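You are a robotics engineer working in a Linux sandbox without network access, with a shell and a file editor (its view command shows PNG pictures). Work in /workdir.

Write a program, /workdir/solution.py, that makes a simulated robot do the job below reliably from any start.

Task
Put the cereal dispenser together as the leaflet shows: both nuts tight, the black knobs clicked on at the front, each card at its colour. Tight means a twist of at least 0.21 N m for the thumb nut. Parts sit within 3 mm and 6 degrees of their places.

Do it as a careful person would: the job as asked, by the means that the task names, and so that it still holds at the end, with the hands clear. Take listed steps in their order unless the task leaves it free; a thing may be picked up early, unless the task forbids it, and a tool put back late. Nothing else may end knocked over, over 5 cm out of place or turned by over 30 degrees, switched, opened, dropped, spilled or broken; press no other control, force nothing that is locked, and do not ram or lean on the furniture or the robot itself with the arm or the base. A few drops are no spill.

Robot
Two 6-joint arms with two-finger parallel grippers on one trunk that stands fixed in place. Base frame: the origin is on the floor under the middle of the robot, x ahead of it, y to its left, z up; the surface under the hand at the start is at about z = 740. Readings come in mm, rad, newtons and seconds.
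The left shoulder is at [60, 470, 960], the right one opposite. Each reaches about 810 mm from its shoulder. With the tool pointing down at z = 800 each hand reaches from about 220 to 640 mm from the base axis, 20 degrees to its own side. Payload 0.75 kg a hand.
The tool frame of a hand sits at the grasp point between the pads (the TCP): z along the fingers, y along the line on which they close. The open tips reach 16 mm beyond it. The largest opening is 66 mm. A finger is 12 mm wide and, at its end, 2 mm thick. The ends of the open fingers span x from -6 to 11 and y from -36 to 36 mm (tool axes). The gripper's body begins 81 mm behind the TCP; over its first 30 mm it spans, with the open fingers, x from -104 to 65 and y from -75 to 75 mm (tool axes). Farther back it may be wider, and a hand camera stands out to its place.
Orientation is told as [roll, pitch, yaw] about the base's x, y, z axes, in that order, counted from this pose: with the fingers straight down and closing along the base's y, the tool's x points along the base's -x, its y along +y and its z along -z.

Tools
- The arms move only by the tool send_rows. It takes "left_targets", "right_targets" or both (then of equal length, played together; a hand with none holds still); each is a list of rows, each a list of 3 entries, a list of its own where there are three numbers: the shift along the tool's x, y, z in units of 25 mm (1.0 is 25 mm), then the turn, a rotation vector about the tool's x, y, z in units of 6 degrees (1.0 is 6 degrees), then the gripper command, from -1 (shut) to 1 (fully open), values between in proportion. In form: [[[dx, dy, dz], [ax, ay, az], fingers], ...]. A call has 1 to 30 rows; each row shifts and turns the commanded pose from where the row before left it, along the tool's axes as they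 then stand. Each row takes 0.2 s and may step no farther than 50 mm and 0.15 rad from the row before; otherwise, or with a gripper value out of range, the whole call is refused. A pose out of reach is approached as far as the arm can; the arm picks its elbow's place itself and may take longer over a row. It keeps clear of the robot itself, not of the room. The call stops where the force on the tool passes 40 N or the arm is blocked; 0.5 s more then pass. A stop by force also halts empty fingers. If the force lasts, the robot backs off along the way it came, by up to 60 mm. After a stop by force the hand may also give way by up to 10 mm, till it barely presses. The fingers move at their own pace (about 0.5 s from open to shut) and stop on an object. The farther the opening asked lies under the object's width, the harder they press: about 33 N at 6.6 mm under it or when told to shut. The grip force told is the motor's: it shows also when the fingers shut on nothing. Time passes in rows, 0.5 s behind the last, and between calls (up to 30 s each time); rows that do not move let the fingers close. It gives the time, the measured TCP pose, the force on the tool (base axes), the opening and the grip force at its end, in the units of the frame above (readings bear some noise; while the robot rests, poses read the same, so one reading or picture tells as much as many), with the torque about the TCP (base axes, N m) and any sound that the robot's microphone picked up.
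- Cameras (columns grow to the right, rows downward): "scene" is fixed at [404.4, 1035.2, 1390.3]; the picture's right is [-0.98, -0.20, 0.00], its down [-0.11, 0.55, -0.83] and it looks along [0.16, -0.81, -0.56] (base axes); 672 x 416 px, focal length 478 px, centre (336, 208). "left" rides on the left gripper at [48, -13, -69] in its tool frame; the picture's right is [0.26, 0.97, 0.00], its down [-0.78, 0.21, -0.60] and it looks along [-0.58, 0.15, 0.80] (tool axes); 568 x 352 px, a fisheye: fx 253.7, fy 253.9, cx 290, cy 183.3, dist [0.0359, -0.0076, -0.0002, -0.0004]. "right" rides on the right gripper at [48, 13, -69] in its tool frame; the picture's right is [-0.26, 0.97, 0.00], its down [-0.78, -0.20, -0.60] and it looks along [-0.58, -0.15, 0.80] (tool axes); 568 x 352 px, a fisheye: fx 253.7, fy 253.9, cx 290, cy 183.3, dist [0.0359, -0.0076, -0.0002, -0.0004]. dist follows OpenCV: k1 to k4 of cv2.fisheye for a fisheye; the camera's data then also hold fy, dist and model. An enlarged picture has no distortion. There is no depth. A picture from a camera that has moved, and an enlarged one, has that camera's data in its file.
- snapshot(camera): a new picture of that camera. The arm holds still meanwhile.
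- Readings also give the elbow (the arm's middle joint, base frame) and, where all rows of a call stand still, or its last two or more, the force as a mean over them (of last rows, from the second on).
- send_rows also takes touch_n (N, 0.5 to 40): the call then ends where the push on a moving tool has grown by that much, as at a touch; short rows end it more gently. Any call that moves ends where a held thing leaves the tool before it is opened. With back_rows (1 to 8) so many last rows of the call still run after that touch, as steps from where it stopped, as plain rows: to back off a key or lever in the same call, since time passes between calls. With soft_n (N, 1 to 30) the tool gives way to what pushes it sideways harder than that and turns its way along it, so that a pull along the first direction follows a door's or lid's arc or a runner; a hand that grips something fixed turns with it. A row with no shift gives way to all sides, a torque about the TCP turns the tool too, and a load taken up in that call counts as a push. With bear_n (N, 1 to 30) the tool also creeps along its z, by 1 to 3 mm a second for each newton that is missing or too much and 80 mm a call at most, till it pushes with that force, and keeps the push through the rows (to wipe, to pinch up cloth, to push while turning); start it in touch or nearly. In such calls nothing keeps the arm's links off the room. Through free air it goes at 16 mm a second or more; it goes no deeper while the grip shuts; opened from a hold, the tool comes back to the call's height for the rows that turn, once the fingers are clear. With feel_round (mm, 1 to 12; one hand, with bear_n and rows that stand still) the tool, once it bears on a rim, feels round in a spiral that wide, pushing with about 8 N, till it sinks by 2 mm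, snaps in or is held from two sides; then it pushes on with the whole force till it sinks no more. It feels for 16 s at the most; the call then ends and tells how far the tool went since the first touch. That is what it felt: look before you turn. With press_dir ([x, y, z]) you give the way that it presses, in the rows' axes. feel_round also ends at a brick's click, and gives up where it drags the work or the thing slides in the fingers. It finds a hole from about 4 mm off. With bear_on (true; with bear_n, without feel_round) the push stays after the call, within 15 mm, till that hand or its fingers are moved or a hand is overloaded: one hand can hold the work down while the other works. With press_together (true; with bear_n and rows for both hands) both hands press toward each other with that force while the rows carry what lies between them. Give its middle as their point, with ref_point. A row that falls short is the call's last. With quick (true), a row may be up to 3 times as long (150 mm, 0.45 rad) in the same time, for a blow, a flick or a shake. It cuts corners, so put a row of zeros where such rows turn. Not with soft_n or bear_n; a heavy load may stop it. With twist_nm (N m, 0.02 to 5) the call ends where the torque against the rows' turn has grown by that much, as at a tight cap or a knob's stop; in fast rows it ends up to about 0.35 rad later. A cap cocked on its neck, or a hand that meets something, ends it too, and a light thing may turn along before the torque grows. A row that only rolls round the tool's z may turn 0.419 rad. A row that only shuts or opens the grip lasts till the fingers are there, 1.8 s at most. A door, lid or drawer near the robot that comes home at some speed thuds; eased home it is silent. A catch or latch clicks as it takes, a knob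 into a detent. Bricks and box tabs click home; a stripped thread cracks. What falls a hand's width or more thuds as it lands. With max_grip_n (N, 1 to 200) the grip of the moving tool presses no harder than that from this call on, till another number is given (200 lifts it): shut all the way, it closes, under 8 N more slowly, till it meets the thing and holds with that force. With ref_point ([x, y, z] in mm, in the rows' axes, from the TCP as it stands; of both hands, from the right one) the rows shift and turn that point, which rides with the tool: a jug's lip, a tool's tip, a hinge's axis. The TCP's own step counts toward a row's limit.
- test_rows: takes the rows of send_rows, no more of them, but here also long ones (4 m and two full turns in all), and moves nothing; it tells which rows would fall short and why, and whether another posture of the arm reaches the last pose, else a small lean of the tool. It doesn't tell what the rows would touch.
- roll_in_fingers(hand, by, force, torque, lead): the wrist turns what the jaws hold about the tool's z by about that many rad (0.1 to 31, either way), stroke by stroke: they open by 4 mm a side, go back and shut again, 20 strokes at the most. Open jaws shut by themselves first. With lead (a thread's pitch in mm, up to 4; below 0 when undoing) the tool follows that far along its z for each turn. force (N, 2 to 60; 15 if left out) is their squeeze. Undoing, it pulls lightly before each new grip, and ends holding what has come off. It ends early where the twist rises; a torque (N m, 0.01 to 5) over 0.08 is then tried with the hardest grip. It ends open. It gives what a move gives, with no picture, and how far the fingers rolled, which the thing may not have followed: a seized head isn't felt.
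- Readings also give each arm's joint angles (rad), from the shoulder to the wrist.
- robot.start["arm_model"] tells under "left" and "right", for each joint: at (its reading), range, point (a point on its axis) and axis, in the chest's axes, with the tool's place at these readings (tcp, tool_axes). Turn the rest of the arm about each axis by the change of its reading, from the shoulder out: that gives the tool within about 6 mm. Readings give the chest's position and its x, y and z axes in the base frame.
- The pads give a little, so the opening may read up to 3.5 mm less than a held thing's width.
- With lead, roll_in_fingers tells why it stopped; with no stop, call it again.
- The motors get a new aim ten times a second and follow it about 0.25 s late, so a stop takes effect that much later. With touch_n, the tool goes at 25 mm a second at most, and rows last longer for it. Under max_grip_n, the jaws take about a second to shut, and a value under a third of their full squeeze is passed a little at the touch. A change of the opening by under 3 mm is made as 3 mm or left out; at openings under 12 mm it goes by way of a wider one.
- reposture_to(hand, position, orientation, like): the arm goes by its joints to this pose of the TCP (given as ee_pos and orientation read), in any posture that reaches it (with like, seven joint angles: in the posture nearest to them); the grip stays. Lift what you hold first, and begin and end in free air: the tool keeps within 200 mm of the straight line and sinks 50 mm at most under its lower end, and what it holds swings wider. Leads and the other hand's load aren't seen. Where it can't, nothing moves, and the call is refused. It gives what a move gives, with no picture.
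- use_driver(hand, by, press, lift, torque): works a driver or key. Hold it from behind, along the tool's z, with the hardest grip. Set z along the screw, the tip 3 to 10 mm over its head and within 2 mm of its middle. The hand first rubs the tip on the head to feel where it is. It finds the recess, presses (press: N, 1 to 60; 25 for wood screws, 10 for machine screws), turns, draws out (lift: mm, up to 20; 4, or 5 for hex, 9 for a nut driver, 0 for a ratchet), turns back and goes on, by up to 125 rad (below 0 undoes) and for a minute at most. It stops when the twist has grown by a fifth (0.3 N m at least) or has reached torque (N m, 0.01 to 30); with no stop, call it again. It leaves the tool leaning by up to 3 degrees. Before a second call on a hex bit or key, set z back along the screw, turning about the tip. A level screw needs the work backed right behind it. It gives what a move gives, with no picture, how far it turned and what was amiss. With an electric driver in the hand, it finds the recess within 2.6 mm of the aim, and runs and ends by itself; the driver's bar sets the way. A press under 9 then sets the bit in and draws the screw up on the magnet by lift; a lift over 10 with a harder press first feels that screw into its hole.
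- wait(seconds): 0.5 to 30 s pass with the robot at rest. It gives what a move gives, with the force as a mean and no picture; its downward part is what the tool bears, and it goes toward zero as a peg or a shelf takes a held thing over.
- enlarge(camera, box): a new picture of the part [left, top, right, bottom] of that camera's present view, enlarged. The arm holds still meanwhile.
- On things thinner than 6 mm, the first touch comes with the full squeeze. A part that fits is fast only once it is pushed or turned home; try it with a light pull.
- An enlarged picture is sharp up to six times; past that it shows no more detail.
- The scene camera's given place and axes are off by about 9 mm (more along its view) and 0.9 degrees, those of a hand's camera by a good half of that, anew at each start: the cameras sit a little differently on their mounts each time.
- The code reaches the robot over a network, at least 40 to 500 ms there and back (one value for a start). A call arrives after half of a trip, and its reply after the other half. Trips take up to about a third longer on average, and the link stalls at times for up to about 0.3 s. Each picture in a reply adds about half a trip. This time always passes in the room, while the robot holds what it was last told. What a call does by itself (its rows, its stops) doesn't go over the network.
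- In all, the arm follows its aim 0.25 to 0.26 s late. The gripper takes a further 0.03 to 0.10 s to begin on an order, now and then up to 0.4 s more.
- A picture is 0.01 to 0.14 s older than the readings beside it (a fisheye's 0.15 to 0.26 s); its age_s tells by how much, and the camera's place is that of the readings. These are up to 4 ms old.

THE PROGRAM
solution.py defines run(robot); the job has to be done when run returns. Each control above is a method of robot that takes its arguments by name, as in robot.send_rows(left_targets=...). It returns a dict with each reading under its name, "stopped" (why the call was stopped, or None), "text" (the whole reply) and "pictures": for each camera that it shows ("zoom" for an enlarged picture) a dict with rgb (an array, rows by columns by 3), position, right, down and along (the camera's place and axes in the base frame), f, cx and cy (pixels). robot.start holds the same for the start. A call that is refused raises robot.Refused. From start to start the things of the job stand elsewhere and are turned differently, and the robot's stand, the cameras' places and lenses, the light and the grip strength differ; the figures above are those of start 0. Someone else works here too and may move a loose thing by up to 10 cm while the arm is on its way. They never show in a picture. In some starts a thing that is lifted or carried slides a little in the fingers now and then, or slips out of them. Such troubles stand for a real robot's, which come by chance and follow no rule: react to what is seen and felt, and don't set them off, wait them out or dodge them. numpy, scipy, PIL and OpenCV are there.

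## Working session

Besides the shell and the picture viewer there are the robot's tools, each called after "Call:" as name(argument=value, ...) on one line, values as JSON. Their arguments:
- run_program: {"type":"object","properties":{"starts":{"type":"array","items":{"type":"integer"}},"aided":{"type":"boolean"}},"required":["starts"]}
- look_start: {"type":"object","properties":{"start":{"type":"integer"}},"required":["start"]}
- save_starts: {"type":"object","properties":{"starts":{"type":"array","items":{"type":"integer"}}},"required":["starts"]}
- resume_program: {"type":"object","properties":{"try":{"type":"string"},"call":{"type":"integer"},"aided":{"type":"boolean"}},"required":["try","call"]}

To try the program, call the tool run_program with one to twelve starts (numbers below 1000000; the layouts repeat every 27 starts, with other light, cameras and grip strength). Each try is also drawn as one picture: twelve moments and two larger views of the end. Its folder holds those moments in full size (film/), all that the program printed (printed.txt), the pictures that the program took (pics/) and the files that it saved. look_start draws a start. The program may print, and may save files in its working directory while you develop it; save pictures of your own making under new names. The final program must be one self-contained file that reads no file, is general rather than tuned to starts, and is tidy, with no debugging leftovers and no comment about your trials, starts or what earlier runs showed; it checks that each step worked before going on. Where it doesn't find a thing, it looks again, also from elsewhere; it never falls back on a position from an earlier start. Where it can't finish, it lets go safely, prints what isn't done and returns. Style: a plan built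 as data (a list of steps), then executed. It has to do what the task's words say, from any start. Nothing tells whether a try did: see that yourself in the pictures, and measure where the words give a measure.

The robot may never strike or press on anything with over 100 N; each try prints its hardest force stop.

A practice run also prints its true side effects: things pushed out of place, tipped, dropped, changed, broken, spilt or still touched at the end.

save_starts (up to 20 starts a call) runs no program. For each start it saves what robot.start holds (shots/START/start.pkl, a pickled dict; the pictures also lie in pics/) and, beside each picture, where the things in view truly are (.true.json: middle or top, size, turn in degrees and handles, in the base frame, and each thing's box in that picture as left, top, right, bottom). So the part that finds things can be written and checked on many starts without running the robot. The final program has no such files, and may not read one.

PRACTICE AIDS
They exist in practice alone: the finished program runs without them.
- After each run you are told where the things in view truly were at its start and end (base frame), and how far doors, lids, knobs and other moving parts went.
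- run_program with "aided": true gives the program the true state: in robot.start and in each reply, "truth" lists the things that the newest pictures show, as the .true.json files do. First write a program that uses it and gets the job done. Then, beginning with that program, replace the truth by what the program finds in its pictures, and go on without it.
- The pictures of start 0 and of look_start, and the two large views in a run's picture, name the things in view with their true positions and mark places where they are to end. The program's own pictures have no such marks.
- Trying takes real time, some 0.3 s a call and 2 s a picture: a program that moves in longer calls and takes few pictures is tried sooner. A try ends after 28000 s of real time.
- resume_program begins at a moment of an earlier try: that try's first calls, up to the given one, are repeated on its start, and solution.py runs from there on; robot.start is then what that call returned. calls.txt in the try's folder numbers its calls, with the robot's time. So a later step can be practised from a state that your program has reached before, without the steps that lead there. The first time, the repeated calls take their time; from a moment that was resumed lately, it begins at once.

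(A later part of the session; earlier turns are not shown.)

Call:
run_program(starts=[83,59,61,62,63,64,65,66,67,68,69,70], aided=true)

```text
start 83: the program ran to its end; ended at 897 s after 551 calls; force stops 1, the hardest at 40 N; side effects: none; picture: runs/037_start83/film.png
truly, at the start (base frame, mm): cereal stand middle [473.0, -111.0, 806.0], turned -91.0 degrees; crumb pan middle [266.0, -140.0, 749.0], turned -97.0 degrees; bridge board middle [361.0, -120.0, 746.0], turned -90.0 degrees; cereal chute middle [625.0, -101.0, 782.0], turned 92.0 degrees; paddle wheel middle [311.0, 129.0, 760.0], turned -91.0 degrees; cereal hopper middle [503.0, 147.0, 789.0], turned -31.0 degrees; hopper lid middle [394.0, 380.0, 756.0], turned 67.0 degrees; cereal chute middle [483.0, -318.0, 782.0], turned 59.0 degrees; paddle wheel middle [317.0, -355.0, 760.0], turned -98.0 degrees; cereal hopper middle [620.0, -346.0, 789.0], turned 38.0 degrees; hopper lid middle [545.0, -496.0, 756.0], turned -167.0 degrees; name card middle [312.0, -493.0, 766.0], turned -94.0 degrees; name card middle [360.0, -497.0, 766.0], turned -94.0 degrees; thumb nut middle [258.0, 38.0, 747.0], turned -87.0 degrees; wheel knob middle [398.0, 135.0, 751.0], turned -6.0 degrees; thumb nut middle [287.0, -279.0, 747.0], turned 13.0 degrees
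truly, at the end (base frame, mm): cereal stand middle [429.0, -8.0, 806.0], turned -89.0 degrees; crumb pan middle [449.0, -7.0, 756.0], turned -88.0 degrees; bridge board middle [449.0, -8.0, 851.0], turned -89.0 degrees; cereal chute middle [625.0, -101.0, 782.0], turned 92.0 degrees; paddle wheel middle [251.0, 143.0, 760.0], turned -148.0 degrees; cereal hopper middle [322.0, 280.0, 789.0], turned -30.0 degrees; hopper lid middle [394.0, 380.0, 756.0], turned 67.0 degrees; cereal chute middle [483.0, -318.0, 782.0], turned 59.0 degrees; paddle wheel middle [317.0, -355.0, 760.0], turned -98.0 degrees; cereal hopper middle [620.0, -346.0, 789.0], turned 38.0 degrees; hopper lid middle [545.0, -496.0, 756.0], turned -167.0 degrees; name card middle [374.0, 48.0, 769.0], turned -89.0 degrees; name card middle [376.0, -67.0, 769.0], turned -89.0 degrees; thumb nut middle [251.0, 93.0, 747.0], turned 122.0 degrees; wheel knob middle [456.0, 232.0, 751.0], turned 23.0 degrees; thumb nut middle [452.0, -133.0, 872.0], turned 18.0 degrees
stand within reach: the hopper has been moved
stand within reach: the fingers didn't get down round the bridge
second thumb nut on its stud: the left arm stopped: stopped in row 6 (left hand): the held thing left the tool; the commanded pose is now the measured one
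second thumb nut on its stud: the nut was not found again
second thumb nut on its stud: the nut was not found again
second thumb nut on its stud: the nut was not found again
second thumb nut on its stud: the nut was not found again
second thumb nut on its stud: the nut was not found again
second thumb nut on its stud: the nut was not found again
second thumb nut on its stud: the nut was not found again

start 59: the program ran to its end; ended at 2733 s after 1662 calls; force stops 0; side effects: none; picture: runs/037_start59/film.png
truly, at the start (base frame, mm): cereal stand middle [567.0, -26.0, 806.0], turned 24.0 degrees; crumb pan middle [255.0, -65.0, 749.0], turned -91.0 degrees; bridge board middle [350.0, -53.0, 746.0], turned -85.0 degrees; cereal chute middle [324.0, 300.0, 782.0], turned 169.0 degrees; paddle wheel middle [347.0, 145.0, 760.0], turned -88.0 degrees; cereal hopper middle [526.0, 172.0, 789.0], turned -71.0 degrees; hopper lid middle [506.0, 399.0, 756.0], turned -41.0 degrees; cereal chute middle [327.0, -309.0, 782.0], turned 107.0 degrees; paddle wheel middle [330.0, -235.0, 760.0], turned -90.0 degrees; cereal hopper middle [544.0, -229.0, 789.0], turned -113.0 degrees; hopper lid middle [597.0, -387.0, 756.0], turned -146.0 degrees; name card middle [414.0, -407.0, 766.0], turned -106.0 degrees; name card middle [460.0, -421.0, 766.0], turned -106.0 degrees; thumb nut middle [259.0, 112.0, 747.0], turned -81.0 degrees; wheel knob middle [427.0, 231.0, 751.0], turned -80.0 degrees; thumb nut middle [247.0, -285.0, 747.0], turned 89.0 degrees
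truly, at the end (base frame, mm): cereal stand middle [418.0, 11.0, 806.0], turned -88.0 degrees; crumb pan middle [437.0, 11.0, 756.0], turned -88.0 degrees; bridge board middle [437.0, 12.0, 851.0], turned -88.0 degrees; cereal chute middle [436.0, 70.0, 875.0], turned -88.0 degrees; paddle wheel middle [427.0, 70.0, 888.0], turned -89.0 degrees; cereal hopper middle [436.0, 70.0, 958.0], turned -88.0 degrees; hopper lid middle [437.0, 69.0, 1016.0], turned 2.0 degrees; cereal chute middle [439.0, -45.0, 875.0], turned 91.0 degrees; paddle wheel middle [431.0, -46.0, 888.0], turned -89.0 degrees; cereal hopper middle [439.0, -46.0, 958.0], turned -89.0 degrees; hopper lid middle [440.0, -45.0, 1016.0], turned -89.0 degrees; name card middle [362.0, 67.0, 769.0], turned -88.0 degrees; name card middle [365.0, -48.0, 769.0], turned -88.0 degrees; thumb nut middle [434.0, 136.0, 864.0], turned -50.0 degrees; wheel knob middle [394.0, -47.0, 888.0], turned -88.0 degrees; thumb nut middle [441.0, -114.0, 864.0], turned 102.0 degrees
finding the parts: not found: stand
finding the parts: not found: stand
finding the parts: not found: stand
finding the parts: not found: stand
finding the parts: not found: stand
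stand within reach: the fingers didn't get down round the stand
stand within reach: the fingers didn't get down round the stand
A thumb nut is tight with 0.34 N m.
A thumb nut is tight with 0.34 N m.

start 61: the program ran to its end; ended at 1842 s after 1103 calls; force stops 0; side effects: none; picture: runs/037_start61/film.png
truly, at the start (base frame, mm): cereal stand middle [486.0, 124.0, 806.0], turned -87.0 degrees; crumb pan middle [284.0, 95.0, 749.0], turned -92.0 degrees; bridge board middle [361.0, 80.0, 746.0], turned -90.0 degrees; cereal chute middle [491.0, 362.0, 782.0], turned 146.0 degrees; paddle wheel middle [341.0, 282.0, 760.0], turned -91.0 degrees; cereal hopper middle [637.0, 115.0, 789.0], turned 12.0 degrees; hopper lid middle [578.0, 478.0, 756.0], turned -90.0 degrees; cereal chute middle [461.0, -115.0, 782.0], turned -94.0 degrees; paddle wheel middle [359.0, -117.0, 760.0], turned -88.0 degrees; cereal hopper middle [564.0, -120.0, 789.0], turned -81.0 degrees; hopper lid middle [529.0, -301.0, 756.0], turned -111.0 degrees; name card middle [369.0, -338.0, 766.0], turned -125.0 degrees; name card middle [408.0, -366.0, 766.0], turned -125.0 degrees; thumb nut middle [251.0, 242.0, 747.0], turned -120.0 degrees; wheel knob middle [397.0, 397.0, 751.0], turned 73.0 degrees; thumb nut middle [250.0, -57.0, 747.0], turned -86.0 degrees
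truly, at the end (base frame, mm): cereal stand middle [413.0, 15.0, 806.0], turned -91.0 degrees; crumb pan middle [433.0, 15.0, 756.0], turned -91.0 degrees; bridge board middle [433.0, 15.0, 851.0], turned 89.0 degrees; cereal chute middle [434.0, 74.0, 875.0], turned 89.0 degrees; paddle wheel middle [426.0, 74.0, 888.0], turned -91.0 degrees; cereal hopper middle [434.0, 73.0, 958.0], turned -1.0 degrees; hopper lid middle [434.0, 73.0, 1016.0], turned -91.0 degrees; cereal chute middle [433.0, -42.0, 875.0], turned -91.0 degrees; paddle wheel middle [425.0, -42.0, 888.0], turned -90.0 degrees; cereal hopper middle [433.0, -42.0, 958.0], turned -91.0 degrees; hopper lid middle [434.0, -41.0, 1016.0], turned -91.0 degrees; name card middle [360.0, 74.0, 769.0], turned -91.0 degrees; name card middle [358.0, -42.0, 769.0], turned -91.0 degrees; thumb nut middle [434.0, 140.0, 864.0], turned -113.0 degrees; wheel knob middle [387.0, -42.0, 888.0], turned -90.0 degrees; thumb nut middle [431.0, -110.0, 864.0], turned -92.0 degrees
crumb pan in its recess: the pan sits too deep in the fingers
A thumb nut is tight with 0.35 N m.
A thumb nut is tight with 0.34 N m.

start 62: the program ran to its end; ended at 1848 s after 1184 calls; force stops 0; side effects: none; picture: runs/037_start62/film.png
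truly, at the start (base frame, mm): cereal stand middle [573.0, -50.0, 806.0], turned -86.0 degrees; crumb pan middle [312.0, -59.0, 749.0], turned -83.0 degrees; bridge board middle [418.0, -104.0, 746.0], turned -96.0 degrees; cereal chute middle [338.0, 222.0, 782.0], turned 165.0 degrees; paddle wheel middle [427.0, 102.0, 760.0], turned -75.0 degrees; cereal hopper middle [569.0, 184.0, 789.0], turned -4.0 degrees; hopper lid middle [485.0, 370.0, 756.0], turned 141.0 degrees; cereal chute middle [542.0, -318.0, 782.0], turned 88.0 degrees; paddle wheel middle [378.0, -297.0, 760.0], turned -102.0 degrees; cereal hopper middle [649.0, -290.0, 789.0], turned 159.0 degrees; hopper lid middle [684.0, -454.0, 756.0], turned 98.0 degrees; name card middle [472.0, -424.0, 766.0], turned -94.0 degrees; name card middle [520.0, -427.0, 766.0], turned -94.0 degrees; thumb nut middle [325.0, 80.0, 747.0], turned -82.0 degrees; wheel knob middle [459.0, 201.0, 751.0], turned 60.0 degrees; thumb nut middle [320.0, -212.0, 747.0], turned -104.0 degrees
truly, at the end (base frame, mm): cereal stand middle [431.0, -3.0, 806.0], turned -90.0 degrees; crumb pan middle [452.0, -3.0, 756.0], turned -90.0 degrees; bridge board middle [452.0, -3.0, 851.0], turned -90.0 degrees; cereal chute middle [453.0, 55.0, 875.0], turned -90.0 degrees; paddle wheel middle [444.0, 55.0, 888.0], turned -90.0 degrees; cereal hopper middle [453.0, 55.0, 958.0], turned -89.0 degrees; hopper lid middle [453.0, 55.0, 1016.0], turned 0.0 degrees; cereal chute middle [452.0, -61.0, 875.0], turned 91.0 degrees; paddle wheel middle [444.0, -62.0, 888.0], turned -89.0 degrees; cereal hopper middle [452.0, -61.0, 958.0], turned -179.0 degrees; hopper lid middle [452.0, -61.0, 1016.0], turned -179.0 degrees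; name card middle [378.0, 55.0, 769.0], turned -90.0 degrees; name card middle [377.0, -62.0, 769.0], turned -91.0 degrees; thumb nut middle [452.0, 122.0, 864.0], turned -65.0 degrees; wheel knob middle [406.0, -62.0, 888.0], turned -89.0 degrees; wheel knob middle [406.0, 55.0, 888.0], turned 90.0 degrees
A thumb nut is tight with 0.32 N m.
A thumb nut is tight with 0.28 N m.

start 63: the program ran to its end; ended at 1954 s after 1155 calls; force stops 1, the hardest at 40 N; side effects: none; picture: runs/037_start63/film.png
truly, at the start (base frame, mm): cereal stand middle [622.0, -99.0, 806.0], turned -178.0 degrees; crumb pan middle [305.0, -14.0, 749.0], turned -90.0 degrees; bridge board middle [405.0, 11.0, 746.0], turned -91.0 degrees; cereal chute middle [390.0, 280.0, 782.0], turned 176.0 degrees; paddle wheel middle [339.0, 206.0, 760.0], turned -93.0 degrees; cereal hopper middle [571.0, 157.0, 789.0], turned 148.0 degrees; hopper lid middle [527.0, 431.0, 756.0], turned 159.0 degrees; cereal chute middle [476.0, -527.0, 782.0], turned -20.0 degrees; paddle wheel middle [364.0, -239.0, 760.0], turned -79.0 degrees; cereal hopper middle [557.0, -245.0, 789.0], turned 177.0 degrees; hopper lid middle [635.0, -431.0, 756.0], turned 159.0 degrees; name card middle [323.0, -357.0, 766.0], turned -83.0 degrees; name card middle [370.0, -351.0, 766.0], turned -83.0 degrees; thumb nut middle [316.0, 130.0, 747.0], turned -99.0 degrees; wheel knob middle [467.0, 206.0, 751.0], turned 4.0 degrees; thumb nut middle [367.0, -167.0, 747.0], turned -27.0 degrees
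truly, at the end (base frame, mm): cereal stand middle [430.0, -13.0, 806.0], turned -93.0 degrees; crumb pan middle [451.0, -12.0, 756.0], turned 87.0 degrees; bridge board middle [450.0, -13.0, 851.0], turned -93.0 degrees; cereal chute middle [453.0, 45.0, 875.0], turned -93.0 degrees; cereal hopper middle [454.0, 45.0, 958.0], turned 87.0 degrees; hopper lid middle [454.0, 45.0, 1016.0], turned 177.0 degrees; cereal chute middle [448.0, -70.0, 875.0], turned -93.0 degrees; cereal hopper middle [448.0, -70.0, 958.0], turned 177.0 degrees; hopper lid middle [448.0, -71.0, 1016.0], turned 177.0 degrees; name card middle [379.0, 48.0, 769.0], turned -93.0 degrees; name card middle [373.0, -68.0, 769.0], turned -93.0 degrees; thumb nut middle [455.0, 111.0, 864.0], turned -117.0 degrees; wheel knob middle [402.0, -68.0, 888.0], turned -93.0 degrees; thumb nut middle [444.0, -138.0, 864.0], turned -36.0 degrees; wheel knob middle [408.0, 48.0, 888.0], turned 88.0 degrees; card holder middle [347.0, -354.0, 748.0], turned -83.0 degrees
A thumb nut is tight with 0.38 N m.
A thumb nut is tight with 0.38 N m.

start 64: the program ran to its end; ended at 1858 s after 1200 calls; force stops 2, the hardest at 40 N; side effects: none; picture: runs/037_start64/film.png
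truly, at the start (base frame, mm): cereal stand middle [605.0, -141.0, 806.0], turned -26.0 degrees; crumb pan middle [286.0, -121.0, 749.0], turned -91.0 degrees; bridge board middle [393.0, -122.0, 746.0], turned -90.0 degrees; cereal chute middle [430.0, 91.0, 782.0], turned -61.0 degrees; paddle wheel middle [327.0, 79.0, 760.0], turned -87.0 degrees; cereal hopper middle [557.0, 86.0, 789.0], turned -93.0 degrees; hopper lid middle [316.0, 188.0, 756.0], turned -91.0 degrees; cereal chute middle [299.0, -411.0, 782.0], turned 157.0 degrees; paddle wheel middle [332.0, -324.0, 760.0], turned -92.0 degrees; cereal hopper middle [626.0, -359.0, 789.0], turned -90.0 degrees; hopper lid middle [462.0, -543.0, 756.0], turned -141.0 degrees; name card middle [478.0, -385.0, 766.0], turned -112.0 degrees; name card middle [523.0, -403.0, 766.0], turned -112.0 degrees; thumb nut middle [250.0, 23.0, 747.0], turned -85.0 degrees; wheel knob middle [502.0, 178.0, 751.0], turned -99.0 degrees; thumb nut middle [249.0, -272.0, 747.0], turned -24.0 degrees
truly, at the end (base frame, mm): cereal stand middle [416.0, 9.0, 806.0], turned -89.0 degrees; crumb pan middle [436.0, 9.0, 756.0], turned -89.0 degrees; bridge board middle [436.0, 9.0, 851.0], turned -88.0 degrees; cereal chute middle [435.0, 67.0, 875.0], turned -89.0 degrees; paddle wheel middle [425.0, 67.0, 888.0], turned -89.0 degrees; cereal hopper middle [235.0, 209.0, 789.0], turned -179.0 degrees; hopper lid middle [258.0, 67.0, 756.0], turned -89.0 degrees; cereal chute middle [437.0, -49.0, 875.0], turned 92.0 degrees; paddle wheel middle [429.0, -50.0, 888.0], turned -88.0 degrees; cereal hopper middle [437.0, -50.0, 958.0], turned -88.0 degrees; hopper lid middle [462.0, -543.0, 756.0], turned -141.0 degrees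; name card middle [360.0, 66.0, 769.0], turned -89.0 degrees; name card middle [363.0, -50.0, 769.0], turned -89.0 degrees; thumb nut middle [432.0, 135.0, 864.0], turned 159.0 degrees; wheel knob middle [392.0, -51.0, 888.0], turned 92.0 degrees; thumb nut middle [439.0, -115.0, 864.0], turned -32.0 degrees
stand within reach: the bridge has been moved
stand within reach: the fingers didn't get down round the bridge
A thumb nut is tight with 0.40 N m.
A thumb nut is tight with 0.33 N m.
second hopper on its chute: the left arm stopped: a row fell short
second hopper on its chute: the left arm stopped: a row fell short
second hopper on its chute: the left arm stopped: a row fell short
second hopper on its chute: the left arm stopped: a row fell short
second hopper on its chute: the left arm stopped: a row fell short
second hopper on its chute: the left arm stopped: a row fell short
second hopper on its chute: the left arm stopped: a row fell short
second hopper on its chute: the left arm stopped: a row fell short

start 65: the program ran to its end; ended at 1921 s after 1115 calls; force stops 1, the hardest at 40 N; side effects: none; picture: runs/037_start65/film.png
truly, at the start (base frame, mm): cereal stand middle [645.0, -172.0, 806.0], turned -22.0 degrees; crumb pan middle [314.0, -181.0, 749.0], turned -88.0 degrees; bridge board middle [424.0, -149.0, 746.0], turned -90.0 degrees; cereal chute middle [473.0, 48.0, 782.0], turned -99.0 degrees; paddle wheel middle [370.0, 85.0, 760.0], turned -60.0 degrees; cereal hopper middle [603.0, 99.0, 789.0], turned -18.0 degrees; hopper lid middle [600.0, 255.0, 756.0], turned 135.0 degrees; cereal chute middle [320.0, -474.0, 782.0], turned 74.0 degrees; paddle wheel middle [344.0, -391.0, 760.0], turned -92.0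 degrees; cereal hopper middle [628.0, -421.0, 789.0], turned -62.0 degrees; hopper lid middle [691.0, -586.0, 756.0], turned -127.0 degrees; name card middle [457.0, -441.0, 766.0], turned -93.0 degrees; name card middle [505.0, -443.0, 766.0], turned -93.0 degrees; thumb nut middle [301.0, -31.0, 747.0], turned -9.0 degrees; wheel knob middle [487.0, 148.0, 751.0], turned -85.0 degrees; thumb nut middle [317.0, -324.0, 747.0], turned -117.0 degrees
truly, at the end (base frame, mm): cereal stand middle [429.0, -6.0, 806.0], turned -89.0 degrees; crumb pan middle [450.0, -5.0, 756.0], turned -89.0 degrees; bridge board middle [450.0, -6.0, 851.0], turned 91.0 degrees; cereal chute middle [450.0, 51.0, 875.0], turned -90.0 degrees; paddle wheel middle [439.0, 51.0, 888.0], turned -91.0 degrees; cereal hopper middle [450.0, 51.0, 958.0], turned 0.0 degrees; hopper lid middle [449.0, 50.0, 1016.0], turned 90.0 degrees; cereal chute middle [451.0, -65.0, 875.0], turned 91.0 degrees; paddle wheel middle [442.0, -65.0, 888.0], turned -89.0 degrees; cereal hopper middle [451.0, -65.0, 958.0], turned 1.0 degrees; hopper lid middle [451.0, -64.0, 1016.0], turned -89.0 degrees; name card middle [375.0, 52.0, 769.0], turned -89.0 degrees; name card middle [376.0, -64.0, 769.0], turned -90.0 degrees; thumb nut middle [448.0, 119.0, 864.0], turned 11.0 degrees; wheel knob middle [405.0, -66.0, 888.0], turned -89.0 degrees; thumb nut middle [451.0, -131.0, 864.0], turned -127.0 degrees
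stand within reach: the chute has been moved
A thumb nut is tight with 0.35 N m.
A thumb nut is tight with 0.34 N m.

start 66: the program ran to its end; ended at 1477 s after 1069 calls; force stops 0; side effects: none; picture: runs/037_start66/film.png
truly, at the start (base frame, mm): cereal stand middle [478.0, -21.0, 806.0], turned -88.0 degrees; crumb pan middle [281.0, -30.0, 749.0], turned -87.0 degrees; bridge board middle [361.0, -20.0, 746.0], turned -90.0 degrees; cereal chute middle [434.0, 191.0, 782.0], turned -86.0 degrees; paddle wheel middle [301.0, 215.0, 760.0], turned -75.0 degrees; cereal hopper middle [555.0, 230.0, 789.0], turned -115.0 degrees; hopper lid middle [313.0, 354.0, 756.0], turned 156.0 degrees; cereal chute middle [622.0, -3.0, 782.0], turned -59.0 degrees; paddle wheel middle [310.0, -257.0, 760.0], turned -110.0 degrees; cereal hopper middle [664.0, -247.0, 789.0], turned 153.0 degrees; hopper lid middle [627.0, -460.0, 756.0], turned 151.0 degrees; name card middle [344.0, -432.0, 766.0], turned -63.0 degrees; name card middle [387.0, -410.0, 766.0], turned -63.0 degrees; thumb nut middle [276.0, 109.0, 747.0], turned -110.0 degrees; wheel knob middle [440.0, 278.0, 751.0], turned -76.0 degrees; thumb nut middle [266.0, -338.0, 747.0], turned -15.0 degrees
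truly, at the end (base frame, mm): cereal stand middle [434.0, -6.0, 806.0], turned -88.0 degrees; crumb pan middle [453.0, -6.0, 756.0], turned -88.0 degrees; bridge board middle [454.0, -6.0, 851.0], turned -88.0 degrees; cereal chute middle [453.0, 52.0, 875.0], turned -89.0 degrees; paddle wheel middle [443.0, 52.0, 888.0], turned -89.0 degrees; cereal hopper middle [454.0, 51.0, 958.0], turned -179.0 degrees; hopper lid middle [454.0, 51.0, 1016.0], turned 91.0 degrees; cereal chute middle [456.0, -64.0, 875.0], turned -88.0 degrees; paddle wheel middle [448.0, -64.0, 888.0], turned -88.0 degrees; cereal hopper middle [457.0, -64.0, 958.0], turned -178.0 degrees; hopper lid middle [456.0, -65.0, 1016.0], turned -178.0 degrees; name card middle [378.0, 50.0, 769.0], turned -88.0 degrees; name card middle [382.0, -65.0, 769.0], turned -88.0 degrees; thumb nut middle [450.0, 119.0, 864.0], turned -79.0 degrees; wheel knob middle [410.0, -66.0, 888.0], turned 92.0 degrees; thumb nut middle [458.0, -130.0, 864.0], turned -17.0 degrees
bridge on the posts: the bridge has been moved
first thumb nut on its stud: the right arm stopped: stopped in row 4 (right hand): the held thing left the tool; the commanded pose is now the measured one
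A thumb nut is tight with 0.35 N m.
A thumb nut is tight with 0.32 N m.

start 67: the program ran to its end; ended at 1844 s after 1170 calls; force stops 0; side effects: none; picture: runs/037_start67/film.png
truly, at the start (base frame, mm): cereal stand middle [647.0, -92.0, 806.0], turned -7.0 degrees; crumb pan middle [320.0, 6.0, 749.0], turned -91.0 degrees; bridge board middle [412.0, -100.0, 746.0], turned -90.0 degrees; cereal chute middle [335.0, 265.0, 782.0], turned -82.0 degrees; paddle wheel middle [390.0, 153.0, 760.0], turned -90.0 degrees; cereal hopper middle [598.0, 180.0, 789.0], turned -99.0 degrees; hopper lid middle [577.0, 331.0, 756.0], turned -124.0 degrees; cereal chute middle [505.0, -283.0, 782.0], turned 64.0 degrees; paddle wheel middle [342.0, -294.0, 760.0], turned -87.0 degrees; cereal hopper middle [691.0, -284.0, 789.0], turned -122.0 degrees; hopper lid middle [673.0, -423.0, 756.0], turned -96.0 degrees; name card middle [475.0, -487.0, 766.0], turned -75.0 degrees; name card middle [521.0, -475.0, 766.0], turned -75.0 degrees; thumb nut middle [304.0, 183.0, 747.0], turned 100.0 degrees; wheel knob middle [431.0, 236.0, 751.0], turned 63.0 degrees; thumb nut middle [350.0, -218.0, 747.0], turned -94.0 degrees
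truly, at the end (base frame, mm): cereal stand middle [420.0, -3.0, 806.0], turned -88.0 degrees; crumb pan middle [439.0, -3.0, 756.0], turned -89.0 degrees; bridge board middle [440.0, -1.0, 851.0], turned -88.0 degrees; cereal chute middle [439.0, 57.0, 875.0], turned -88.0 degrees; paddle wheel middle [430.0, 57.0, 888.0], turned -88.0 degrees; cereal hopper middle [439.0, 58.0, 958.0], turned -88.0 degrees; hopper lid middle [440.0, 58.0, 1016.0], turned -178.0 degrees; cereal chute middle [442.0, -58.0, 875.0], turned 92.0 degrees; paddle wheel middle [434.0, -59.0, 888.0], turned -88.0 degrees; cereal hopper middle [443.0, -58.0, 958.0], turned -88.0 degrees; hopper lid middle [443.0, -57.0, 1016.0], turned -88.0 degrees; name card middle [364.0, 54.0, 769.0], turned -88.0 degrees; name card middle [368.0, -62.0, 769.0], turned -88.0 degrees; thumb nut middle [436.0, 123.0, 864.0], turned 115.0 degrees; wheel knob middle [396.0, -60.0, 888.0], turned -88.0 degrees; thumb nut middle [444.0, -127.0, 864.0], turned -64.0 degrees
stand within reach: the pan has been moved
A thumb nut is tight with 0.29 N m.
A thumb nut is tight with 0.35 N m.

start 68: the program ran to its end; ended at 2289 s after 1187 calls; force stops 0; side effects: none; picture: runs/037_start68/film.png
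truly, at the start (base frame, mm): cereal stand middle [607.0, -53.0, 806.0], turned -87.0 degrees; crumb pan middle [353.0, -41.0, 749.0], turned -91.0 degrees; bridge board middle [462.0, -73.0, 746.0], turned -98.0 degrees; cereal chute middle [395.0, 325.0, 782.0], turned -118.0 degrees; paddle wheel middle [424.0, 144.0, 760.0], turned -58.0 degrees; cereal hopper middle [638.0, 164.0, 789.0], turned -95.0 degrees; hopper lid middle [644.0, 313.0, 756.0], turned -124.0 degrees; cereal chute middle [750.0, -190.0, 782.0], turned 26.0 degrees; paddle wheel middle [515.0, -351.0, 760.0], turned -81.0 degrees; cereal hopper middle [640.0, -330.0, 789.0], turned -106.0 degrees; hopper lid middle [666.0, -501.0, 756.0], turned 163.0 degrees; name card middle [449.0, -442.0, 766.0], turned -86.0 degrees; name card middle [497.0, -439.0, 766.0], turned -86.0 degrees; thumb nut middle [425.0, 220.0, 747.0], turned 88.0 degrees; wheel knob middle [504.0, 242.0, 751.0], turned -80.0 degrees; thumb nut middle [370.0, -210.0, 747.0], turned -72.0 degrees
truly, at the end (base frame, mm): cereal stand middle [423.0, -8.0, 806.0], turned -92.0 degrees; crumb pan middle [444.0, -10.0, 756.0], turned -92.0 degrees; bridge board middle [444.0, -8.0, 851.0], turned -92.0 degrees; cereal chute middle [447.0, 50.0, 875.0], turned -92.0 degrees; paddle wheel middle [439.0, 51.0, 888.0], turned -92.0 degrees; cereal hopper middle [447.0, 49.0, 958.0], turned -92.0 degrees; hopper lid middle [448.0, 49.0, 1016.0], turned 178.0 degrees; cereal chute middle [441.0, -66.0, 875.0], turned 88.0 degrees; paddle wheel middle [433.0, -65.0, 888.0], turned -92.0 degrees; cereal hopper middle [442.0, -65.0, 958.0], turned -92.0 degrees; hopper lid middle [442.0, -65.0, 1016.0], turned 178.0 degrees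; name card middle [371.0, 52.0, 769.0], turned -92.0 degrees; name card middle [367.0, -64.0, 769.0], turned -93.0 degrees; thumb nut middle [448.0, 116.0, 864.0], turned 80.0 degrees; wheel knob middle [395.0, -64.0, 888.0], turned 88.0 degrees; thumb nut middle [438.0, -134.0, 864.0], turned -139.0 degrees
stand within reach: the right arm stopped: stopped in row 5 (right hand): the held thing left the tool; the commanded pose is now the measured one
A thumb nut is tight with 0.32 N m.
A thumb nut is tight with 0.30 N m.

start 69: the program ran to its end; ended at 1999 s after 1343 calls; force stops 0; side effects: none; picture: runs/037_start69/film.png
truly, at the start (base frame, mm): cereal stand middle [632.0, -151.0, 806.0], turned 11.0 degrees; crumb pan middle [318.0, -188.0, 749.0], turned -97.0 degrees; bridge board middle [411.0, -185.0, 746.0], turned -93.0 degrees; cereal chute middle [548.0, 48.0, 782.0], turned -100.0 degrees; paddle wheel middle [453.0, 13.0, 760.0], turned -79.0 degrees; cereal hopper middle [353.0, 199.0, 789.0], turned -125.0 degrees; hopper lid middle [572.0, 287.0, 756.0], turned -141.0 degrees; cereal chute middle [324.0, -488.0, 782.0], turned -177.0 degrees; paddle wheel middle [379.0, -419.0, 760.0], turned -90.0 degrees; cereal hopper middle [655.0, -412.0, 789.0], turned 172.0 degrees; hopper lid middle [714.0, -592.0, 756.0], turned -13.0 degrees; name card middle [451.0, -584.0, 766.0], turned -56.0 degrees; name card middle [491.0, -558.0, 766.0], turned -56.0 degrees; thumb nut middle [334.0, -28.0, 747.0], turned -41.0 degrees; wheel knob middle [464.0, 101.0, 751.0], turned -65.0 degrees; thumb nut middle [298.0, -366.0, 747.0], turned -2.0 degrees
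truly, at the end (base frame, mm): cereal stand middle [425.0, 7.0, 806.0], turned -89.0 degrees; crumb pan middle [446.0, 6.0, 756.0], turned -88.0 degrees; bridge board middle [444.0, 7.0, 851.0], turned -89.0 degrees; cereal chute middle [442.0, 64.0, 875.0], turned -89.0 degrees; paddle wheel middle [434.0, 64.0, 888.0], turned -89.0 degrees; cereal hopper middle [443.0, 64.0, 958.0], turned -179.0 degrees; hopper lid middle [443.0, 65.0, 1016.0], turned -179.0 degrees; cereal chute middle [446.0, -51.0, 875.0], turned -88.0 degrees; paddle wheel middle [437.0, -51.0, 888.0], turned -87.0 degrees; cereal hopper middle [446.0, -50.0, 958.0], turned -178.0 degrees; hopper lid middle [447.0, -50.0, 1016.0], turned 2.0 degrees; name card middle [370.0, 64.0, 769.0], turned -89.0 degrees; name card middle [372.0, -53.0, 769.0], turned -89.0 degrees; thumb nut middle [442.0, 132.0, 864.0], turned -20.0 degrees; wheel knob middle [400.0, -53.0, 888.0], turned 93.0 degrees; thumb nut middle [448.0, -118.0, 864.0], turned 24.0 degrees
stand within reach: the chute has been moved
A thumb nut is tight with 0.37 N m.
A thumb nut is tight with 0.34 N m.

start 70: the program ran to its end; ended at 1588 s after 1083 calls; force stops 0; side effects: none; picture: runs/037_start70/film.png
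truly, at the start (base frame, mm): cereal stand middle [485.0, 80.0, 806.0], turned -90.0 degrees; crumb pan middle [261.0, 73.0, 749.0], turned -91.0 degrees; bridge board middle [352.0, 75.0, 746.0], turned -94.0 degrees; cereal chute middle [640.0, 101.0, 782.0], turned -136.0 degrees; paddle wheel middle [371.0, 263.0, 760.0], turned -90.0 degrees; cereal hopper middle [540.0, 312.0, 789.0], turned -97.0 degrees; hopper lid middle [487.0, 446.0, 756.0], turned -67.0 degrees; cereal chute middle [640.0, -13.0, 782.0], turned -125.0 degrees; paddle wheel middle [343.0, -134.0, 760.0], turned -92.0 degrees; cereal hopper middle [615.0, -169.0, 789.0], turned 125.0 degrees; hopper lid middle [569.0, -355.0, 756.0], turned -114.0 degrees; name card middle [320.0, -331.0, 766.0], turned -91.0 degrees; name card middle [368.0, -332.0, 766.0], turned -91.0 degrees; thumb nut middle [256.0, 260.0, 747.0], turned -112.0 degrees; wheel knob middle [360.0, 346.0, 751.0], turned 160.0 degrees; thumb nut middle [250.0, -124.0, 747.0], turned -97.0 degrees
truly, at the end (base frame, mm): cereal stand middle [417.0, 16.0, 806.0], turned -93.0 degrees; crumb pan middle [437.0, 14.0, 756.0], turned -93.0 degrees; bridge board middle [438.0, 15.0, 851.0], turned 87.0 degrees; cereal chute middle [441.0, 73.0, 875.0], turned -94.0 degrees; paddle wheel middle [433.0, 74.0, 888.0], turned -95.0 degrees; cereal hopper middle [442.0, 73.0, 958.0], turned -94.0 degrees; hopper lid middle [442.0, 73.0, 1016.0], turned -4.0 degrees; cereal chute middle [435.0, -42.0, 875.0], turned -94.0 degrees; paddle wheel middle [427.0, -41.0, 888.0], turned -94.0 degrees; cereal hopper middle [435.0, -42.0, 958.0], turned 176.0 degrees; hopper lid middle [435.0, -41.0, 1016.0], turned -94.0 degrees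; name card middle [367.0, 78.0, 769.0], turned -93.0 degrees; name card middle [360.0, -38.0, 769.0], turned -93.0 degrees; thumb nut middle [444.0, 140.0, 864.0], turned -116.0 degrees; wheel knob middle [390.0, -39.0, 888.0], turned 86.0 degrees; thumb nut middle [430.0, -109.0, 864.0], turned -111.0 degrees
stand within reach: the wheel stands the other way round
stand within reach: the fingers didn't get down round the stand
bridge on the posts: the left arm stopped: stopped in row 10 (left hand): the held thing left the tool; the commanded pose is now the measured one
bridge on the posts: the bridge has been moved
A thumb nut is tight with 0.35 N m.
A thumb nut is tight with 0.28 N m.
```

```bash
cd /workdir; W=330 dev/lg 037 'SHORT|ERROR|CALL' | grep -v "^==.*xx" | cut -c1-260 | head -50; W=220 dev/sl 037_start83 455 500 1 | head -60
```

```text
== 037_start59
== 037_start61
== 037_start62
== 037_start63
[978 1658s] CALL send_rows stopped in row 2 (left hand): the force on the tool passed its limit at 40 N (the readings are from after the stop); the commanded pose is now the measured one | left joints allow a turn about the tool's z of: [2.443, -3.491] right j
== 037_start64
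[238 435s] CALL send_rows stopped in row 5 (left hand): the force on the tool passed its limit at 40 N (the readings are from after the stop); the commanded pose is now the measured one | left joints allow a turn about the tool's z of: [1.047, -5.061] stops so
[255 459s] CALL send_rows stopped in row 4 (left hand): the force on the tool passed its limit at 40 N (the readings are from after the stop); the commanded pose is now the measured one | left joints allow a turn about the tool's z of: [0.873, -5.061] stops so
[1129 1774s] SHORT ["left hand out of reach, approached as far as the arm can: row 3 (row 3: the arm would meet the robot's body; short by 6.0 mm and 0.0 rad)"]
[1139 1786s] SHORT ["left hand out of reach, approached as far as the arm can: row 2 (row 2: the arm would meet the robot's body; short by 4.0 mm and 0.0 rad)"]
[1148 1797s] SHORT ["left hand out of reach, approached as far as the arm can: row 2 (row 2: the arm would meet the robot's body; short by 5.0 mm and 0.0 rad)"]
[1158 1809s] SHORT ["left hand out of reach, approached as far as the arm can: row 3 (row 3: the arm would meet the robot's body; short by 7.0 mm and 0.0 rad)"]
[1167 1820s] SHORT ["left hand out of reach, approached as far as the arm can: row 2 (row 2: the arm would meet the robot's body; short by 4.0 mm and 0.0 rad)"]
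[1176 1832s] SHORT ["left hand out of reach, approached as far as the arm can: row 3 (row 3: the arm would meet the robot's body; short by 7.0 mm and 0.0 rad)"]
[1185 1843s] SHORT ["left hand out of reach, approached as far as the arm can: row 2 (row 2: the arm would meet the robot's body; short by 6.0 mm and 0.0 rad)"]
[1196 1856s] SHORT ["left hand out of reach, approached as far as the arm can: row 2 (row 2: the arm would meet the robot's body; short by 4.0 mm and 0.0 rad)"]
== 037_start65
[889 1535s] CALL send_rows stopped in row 2 (left hand): the force on the tool passed its limit at 40 N (the readings are from after the stop); the commanded pose is now the measured one | left joints allow a turn about the tool's z of: [2.967, -3.142] right j
== 037_start66
[351 516s] CALL send_rows stopped in row 4 (right hand): the held thing left the tool; the commanded pose is now the measured one | right joints allow a turn about the tool's z of: [2.967, -2.967] stopped in row 4 (right hand): the held thing left the tool; th
== 037_start67
== 037_start68
[60 156s] CALL send_rows stopped in row 5 (right hand): the held thing left the tool; the commanded pose is now the measured one | right joints allow a turn about the tool's z of: [3.665, -2.269] stopped in row 5 (right hand): the held thing left the tool; the
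== 037_start69
== 037_start70
[269 436s] CALL send_rows stopped in row 10 (left hand): the held thing left the tool; the commanded pose is now the measured one | left joints allow a turn about the tool's z of: [3.84, -2.094] heard: thud stopped in row 10 (left hand): the held thing left th
== 037_start83
[67 158s] CALL send_rows stopped in row 5 (right hand): the force on the tool passed its limit at 40 N (the readings are from after the stop); the commanded pose is now the measured one | right joints allow a turn about the tool's z of: [1.571, -4.363] stops s
[400 716s] CALL send_rows stopped in row 6 (left hand): the held thing left the tool; the commanded pose is now the measured one | left joints allow a turn about the tool's z of: [2.793, -3.142] stops so far: 1, the hardest at 40 N stopped in row 6 (left hand)
[465 791s] . candidates nut 0.28/0.15@[394. -392.] 0.17/0.15@[359. -445.]
[465 791s] TROUBLE second thumb nut on its stud the nut was not found again
[469 799s] . candidates nut 0.14/0.12@[221. 123.]
[471 804s] . candidates nut
[474 811s] . candidates nut
[485 816s] . candidates nut 0.28/0.15@[394. -392.]
[485 816s] TROUBLE second thumb nut on its stud the nut was not found again
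[489 823s] . candidates nut 0.14/0.17@[221. 128.]
[492 828s] . candidates nut
[495 836s] . candidates nut
```

```bash
cd /workdir; W=220 dev/sl 037_start83 385 425 1 | head -40; ls runs/037_start83/pics | sed -n '/^3[89]\|^4[01]/p' | tr '\n' ' '; ls runs/037_start83/*.jpg | tail -4; W=400 dev/lg 037_start83 FINAL
```

```text
[386 692s] . see stand all 0.71 0.67 [0.1 0.2 -0.2 0.1 -0.1 0.1] rightZ 0.81 0.70/129 [0.3 0.1 0.2 0. 0. 0.1] leftZ 0.81 0.80/37 [0.1 0.2 0. -0. 0. 0. ]
[386 692s] . see nut all 0.58 0.52 [-0.3 -0.3 0. 0.1 -0.5 1.5] rightZ 0.78 0.76/165 [-0.2 -0.2 0.3 -0.1 -0.2 0.8] leftZ 0.11 0.11/70 [0.1 0.2 -0.4 -0.1 -0.1 -0. ]
[386 692s] in hand nut [0.1 -0. 0.3 0. 3.7 -5.3] [0.68 0.54]
[386 692s] check fit nut [-1.64 -0.82 1.68 0.17 -0.5 0.68]
[390 697s] . see stand all 0.62 0.60 [-0.3 0. 0.1 0.1 -0.2 -0. ] rightZ 0.82 0.78/136 [-0. 0. -0.6 0. 0. 0.1] leftZ 0.84 0.84/47 [-0.2 0.1 0. 0. -0. -0. ]
[390 697s] . see nut all 0.44 0.38 [-0.4 -0.5 0.3 -1.4 -1.3 -1.9] rightZ 0.72 0.71/281 [-1.6 -0.8 3.1 0.2 -0.3 1.1] leftZ 0.58 0.47/220 [0.5 1.5 -1.8 -1.4 0.3 0.1]
[390 697s] placed nut [-0.79 -0.45 1.09 -0.99 -0.8 0.25] 0.59
[390 697s] STEP 8 second thumb nut on its stud
[390 697s] ways nut 75 (0.0, 'left', 0, ([448., 117.])) None
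[393 704s] . steady stand 0.75 68 [0.7 -1.4 0.9 -0.1 -0.1 -0.1]
[394 704s] . see nut all 0.66 0.61 [-0.8 1.1 3.5 -0.1 0.1 -0. ] leftZ 0.65 0.58/423 [-0.3 0.3 3.2 -0.2 0.1 0.6]
[397 710s] gripped nut left tilt 0 miss 0.8 width 26.3 of 28 23.0
[399 713s] . see nut all 0.71 0.69 [0.2 -0.5 -0.5 -0.2 -0.2 -2.8] leftZ 0.72 0.70/325 [0.1 -0.2 -0.2 -0.1 -0.1 -1.5]
[399 713s] in hand nut [-0.5 0.1 0.5 -0.1 -0.2 1.5] [0.68]
[400 716s] CALL send_rows stopped in row 6 (left hand): the held thing left the tool; the commanded pose is now the measured one | left joints allow a turn about the tool's z of: [2.793, -3.142] stops so far: 1, the hard
[400 716s] TROUBLE second thumb nut on its stud the left arm stopped: stopped in row 6 (left hand): the held thing left the tool; the commanded pose is now the measured one
[408 725s] . candidates nut 0.14/0.13@[221. 129.]
[410 730s] . candidates nut
[413 737s] . candidates nut
[424 742s] . candidates nut 0.26/0.16@[394. -392.]
[424 742s] TROUBLE second thumb nut on its stud the nut was not found again
387_left.json 387_left.png 388_zoom.json 388_zoom.png 389_right.json 389_right.png 392_left.json 392_left.png 393_zoom.json 393_zoom.png 394_zoom.json 394_zoom.png 398_right.json 398_right.png 399_zoom.json 399_zoom.png 404_zoom.json 404_zoom.png 408_zoom.json 408_zoom.png 409_zoom.json 409_zoom.png 411_zoom.json 411_zoom.png 412_zoom.json 412_zoom.png runs/037_start83/v0386_stand.jpg
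runs/037_start83/v0390_stand.jpg
runs/037_start83/v0394_nut.jpg
runs/037_start83/v0399_nut.jpg
== 037_start83
[551 890s] FINAL board[0,20,111]0/0 chute[96,194,42]1/0 chute[311,49,42]-32/0 hopper[-290,-102,49]-31/0 hopper[341,185,49]37/0 pan[-1,20,16]1/0 lid[-389,-28,16]-24/0 lid[490,107,16]12/0 card[-57,-54,29]0/0 card[58,-54,29]0/0 wheel[-154,-175,20]31/90 wheel[345,-118,20]-9/90 nut[-104,-176,7]31/180 nut[125,21,132]17/0 knob[-239,31,11]22/0
```

```bash
cd /workdir; for d in runs/0[23]*; do [ -f $d/log.txt ] && awk -v d=$(basename $d) '/gripped/{g=$0} /STEP/{s=$0} /CALL.*left the tool/{split(g,a," "); split($0,b," "); print d, a[1],a[2],a[5],a[6],a[8],"sq",a[15],"|",b[1],b[2],"row",b[9], ($0~/thud/?"THUD":"")}' $d/log.txt; done; echo; grep -c "gripped" runs/03[4-7]*/log.txt | awk -F: '{s+=$2}END{print s, NR}'
```

```text
020_start3 [89 186s stand right 40 sq 30.4 | [92 192s row 6 
020_start3 [108 217s stand right 40 sq 30.1 | [112 224s row 1 
020_start7 [55 117s bridge left 0 sq 32.5 | [58 121s row 5 
020_start9 [110 202s stand right 40 sq 23.8 | [113 207s row 4 
020_start9 [128 231s stand right 40 sq 23.7 | [131 236s row 4 
025_start36 [109 204s stand right 40 sq 30.4 | [112 209s row 5 
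025_start36 [131 238s stand right 40 sq 30.8 | [134 243s row 4 
025_start36 [151 270s stand right 40 sq 31.3 | [154 275s row 6 
025_start36 [175 312s stand left 40 sq 30.4 | [179 321s row 8 
025_start46 [89 183s stand right 40 sq 28.9 | [92 189s row 5 
025_start46 [111 230s stand right 40 sq 28.9 | [114 236s row 5 
026_start28 [799 1217s wheel right 10 sq 30.8 | [831 1263s row 4 
026_start30 [81 156s pan left 20 sq 30.5 | [82 158s row 6 
026_start38 [919 1446s hopper left 30 sq 32.8 | [958 1499s row 5 THUD
031_start23 [72 160s bridge left 10 sq 32.3 | [73 162s row 6 
034_start37 [176 292s lid left 0 sq 28.2 | [177 294s row 6 
034_start37 [1150 1601s lid right 30 sq 27.8 | [1154 1611s row 7 THUD
036_start58 [78 163s pan left 20 sq 33.1 | [79 165s row 5 
037_start66 [347 506s nut right 0 sq 27.3 | [351 516s row 4 
037_start68 [56 149s bridge right 0 sq 23.3 | [60 156s row 5 
037_start70 [264 425s bridge left -15 sq 22.9 | [269 436s row 10 THUD
037_start83 [397 710s nut left 0 sq 23.0 | [400 716s row 6 

696 30
```

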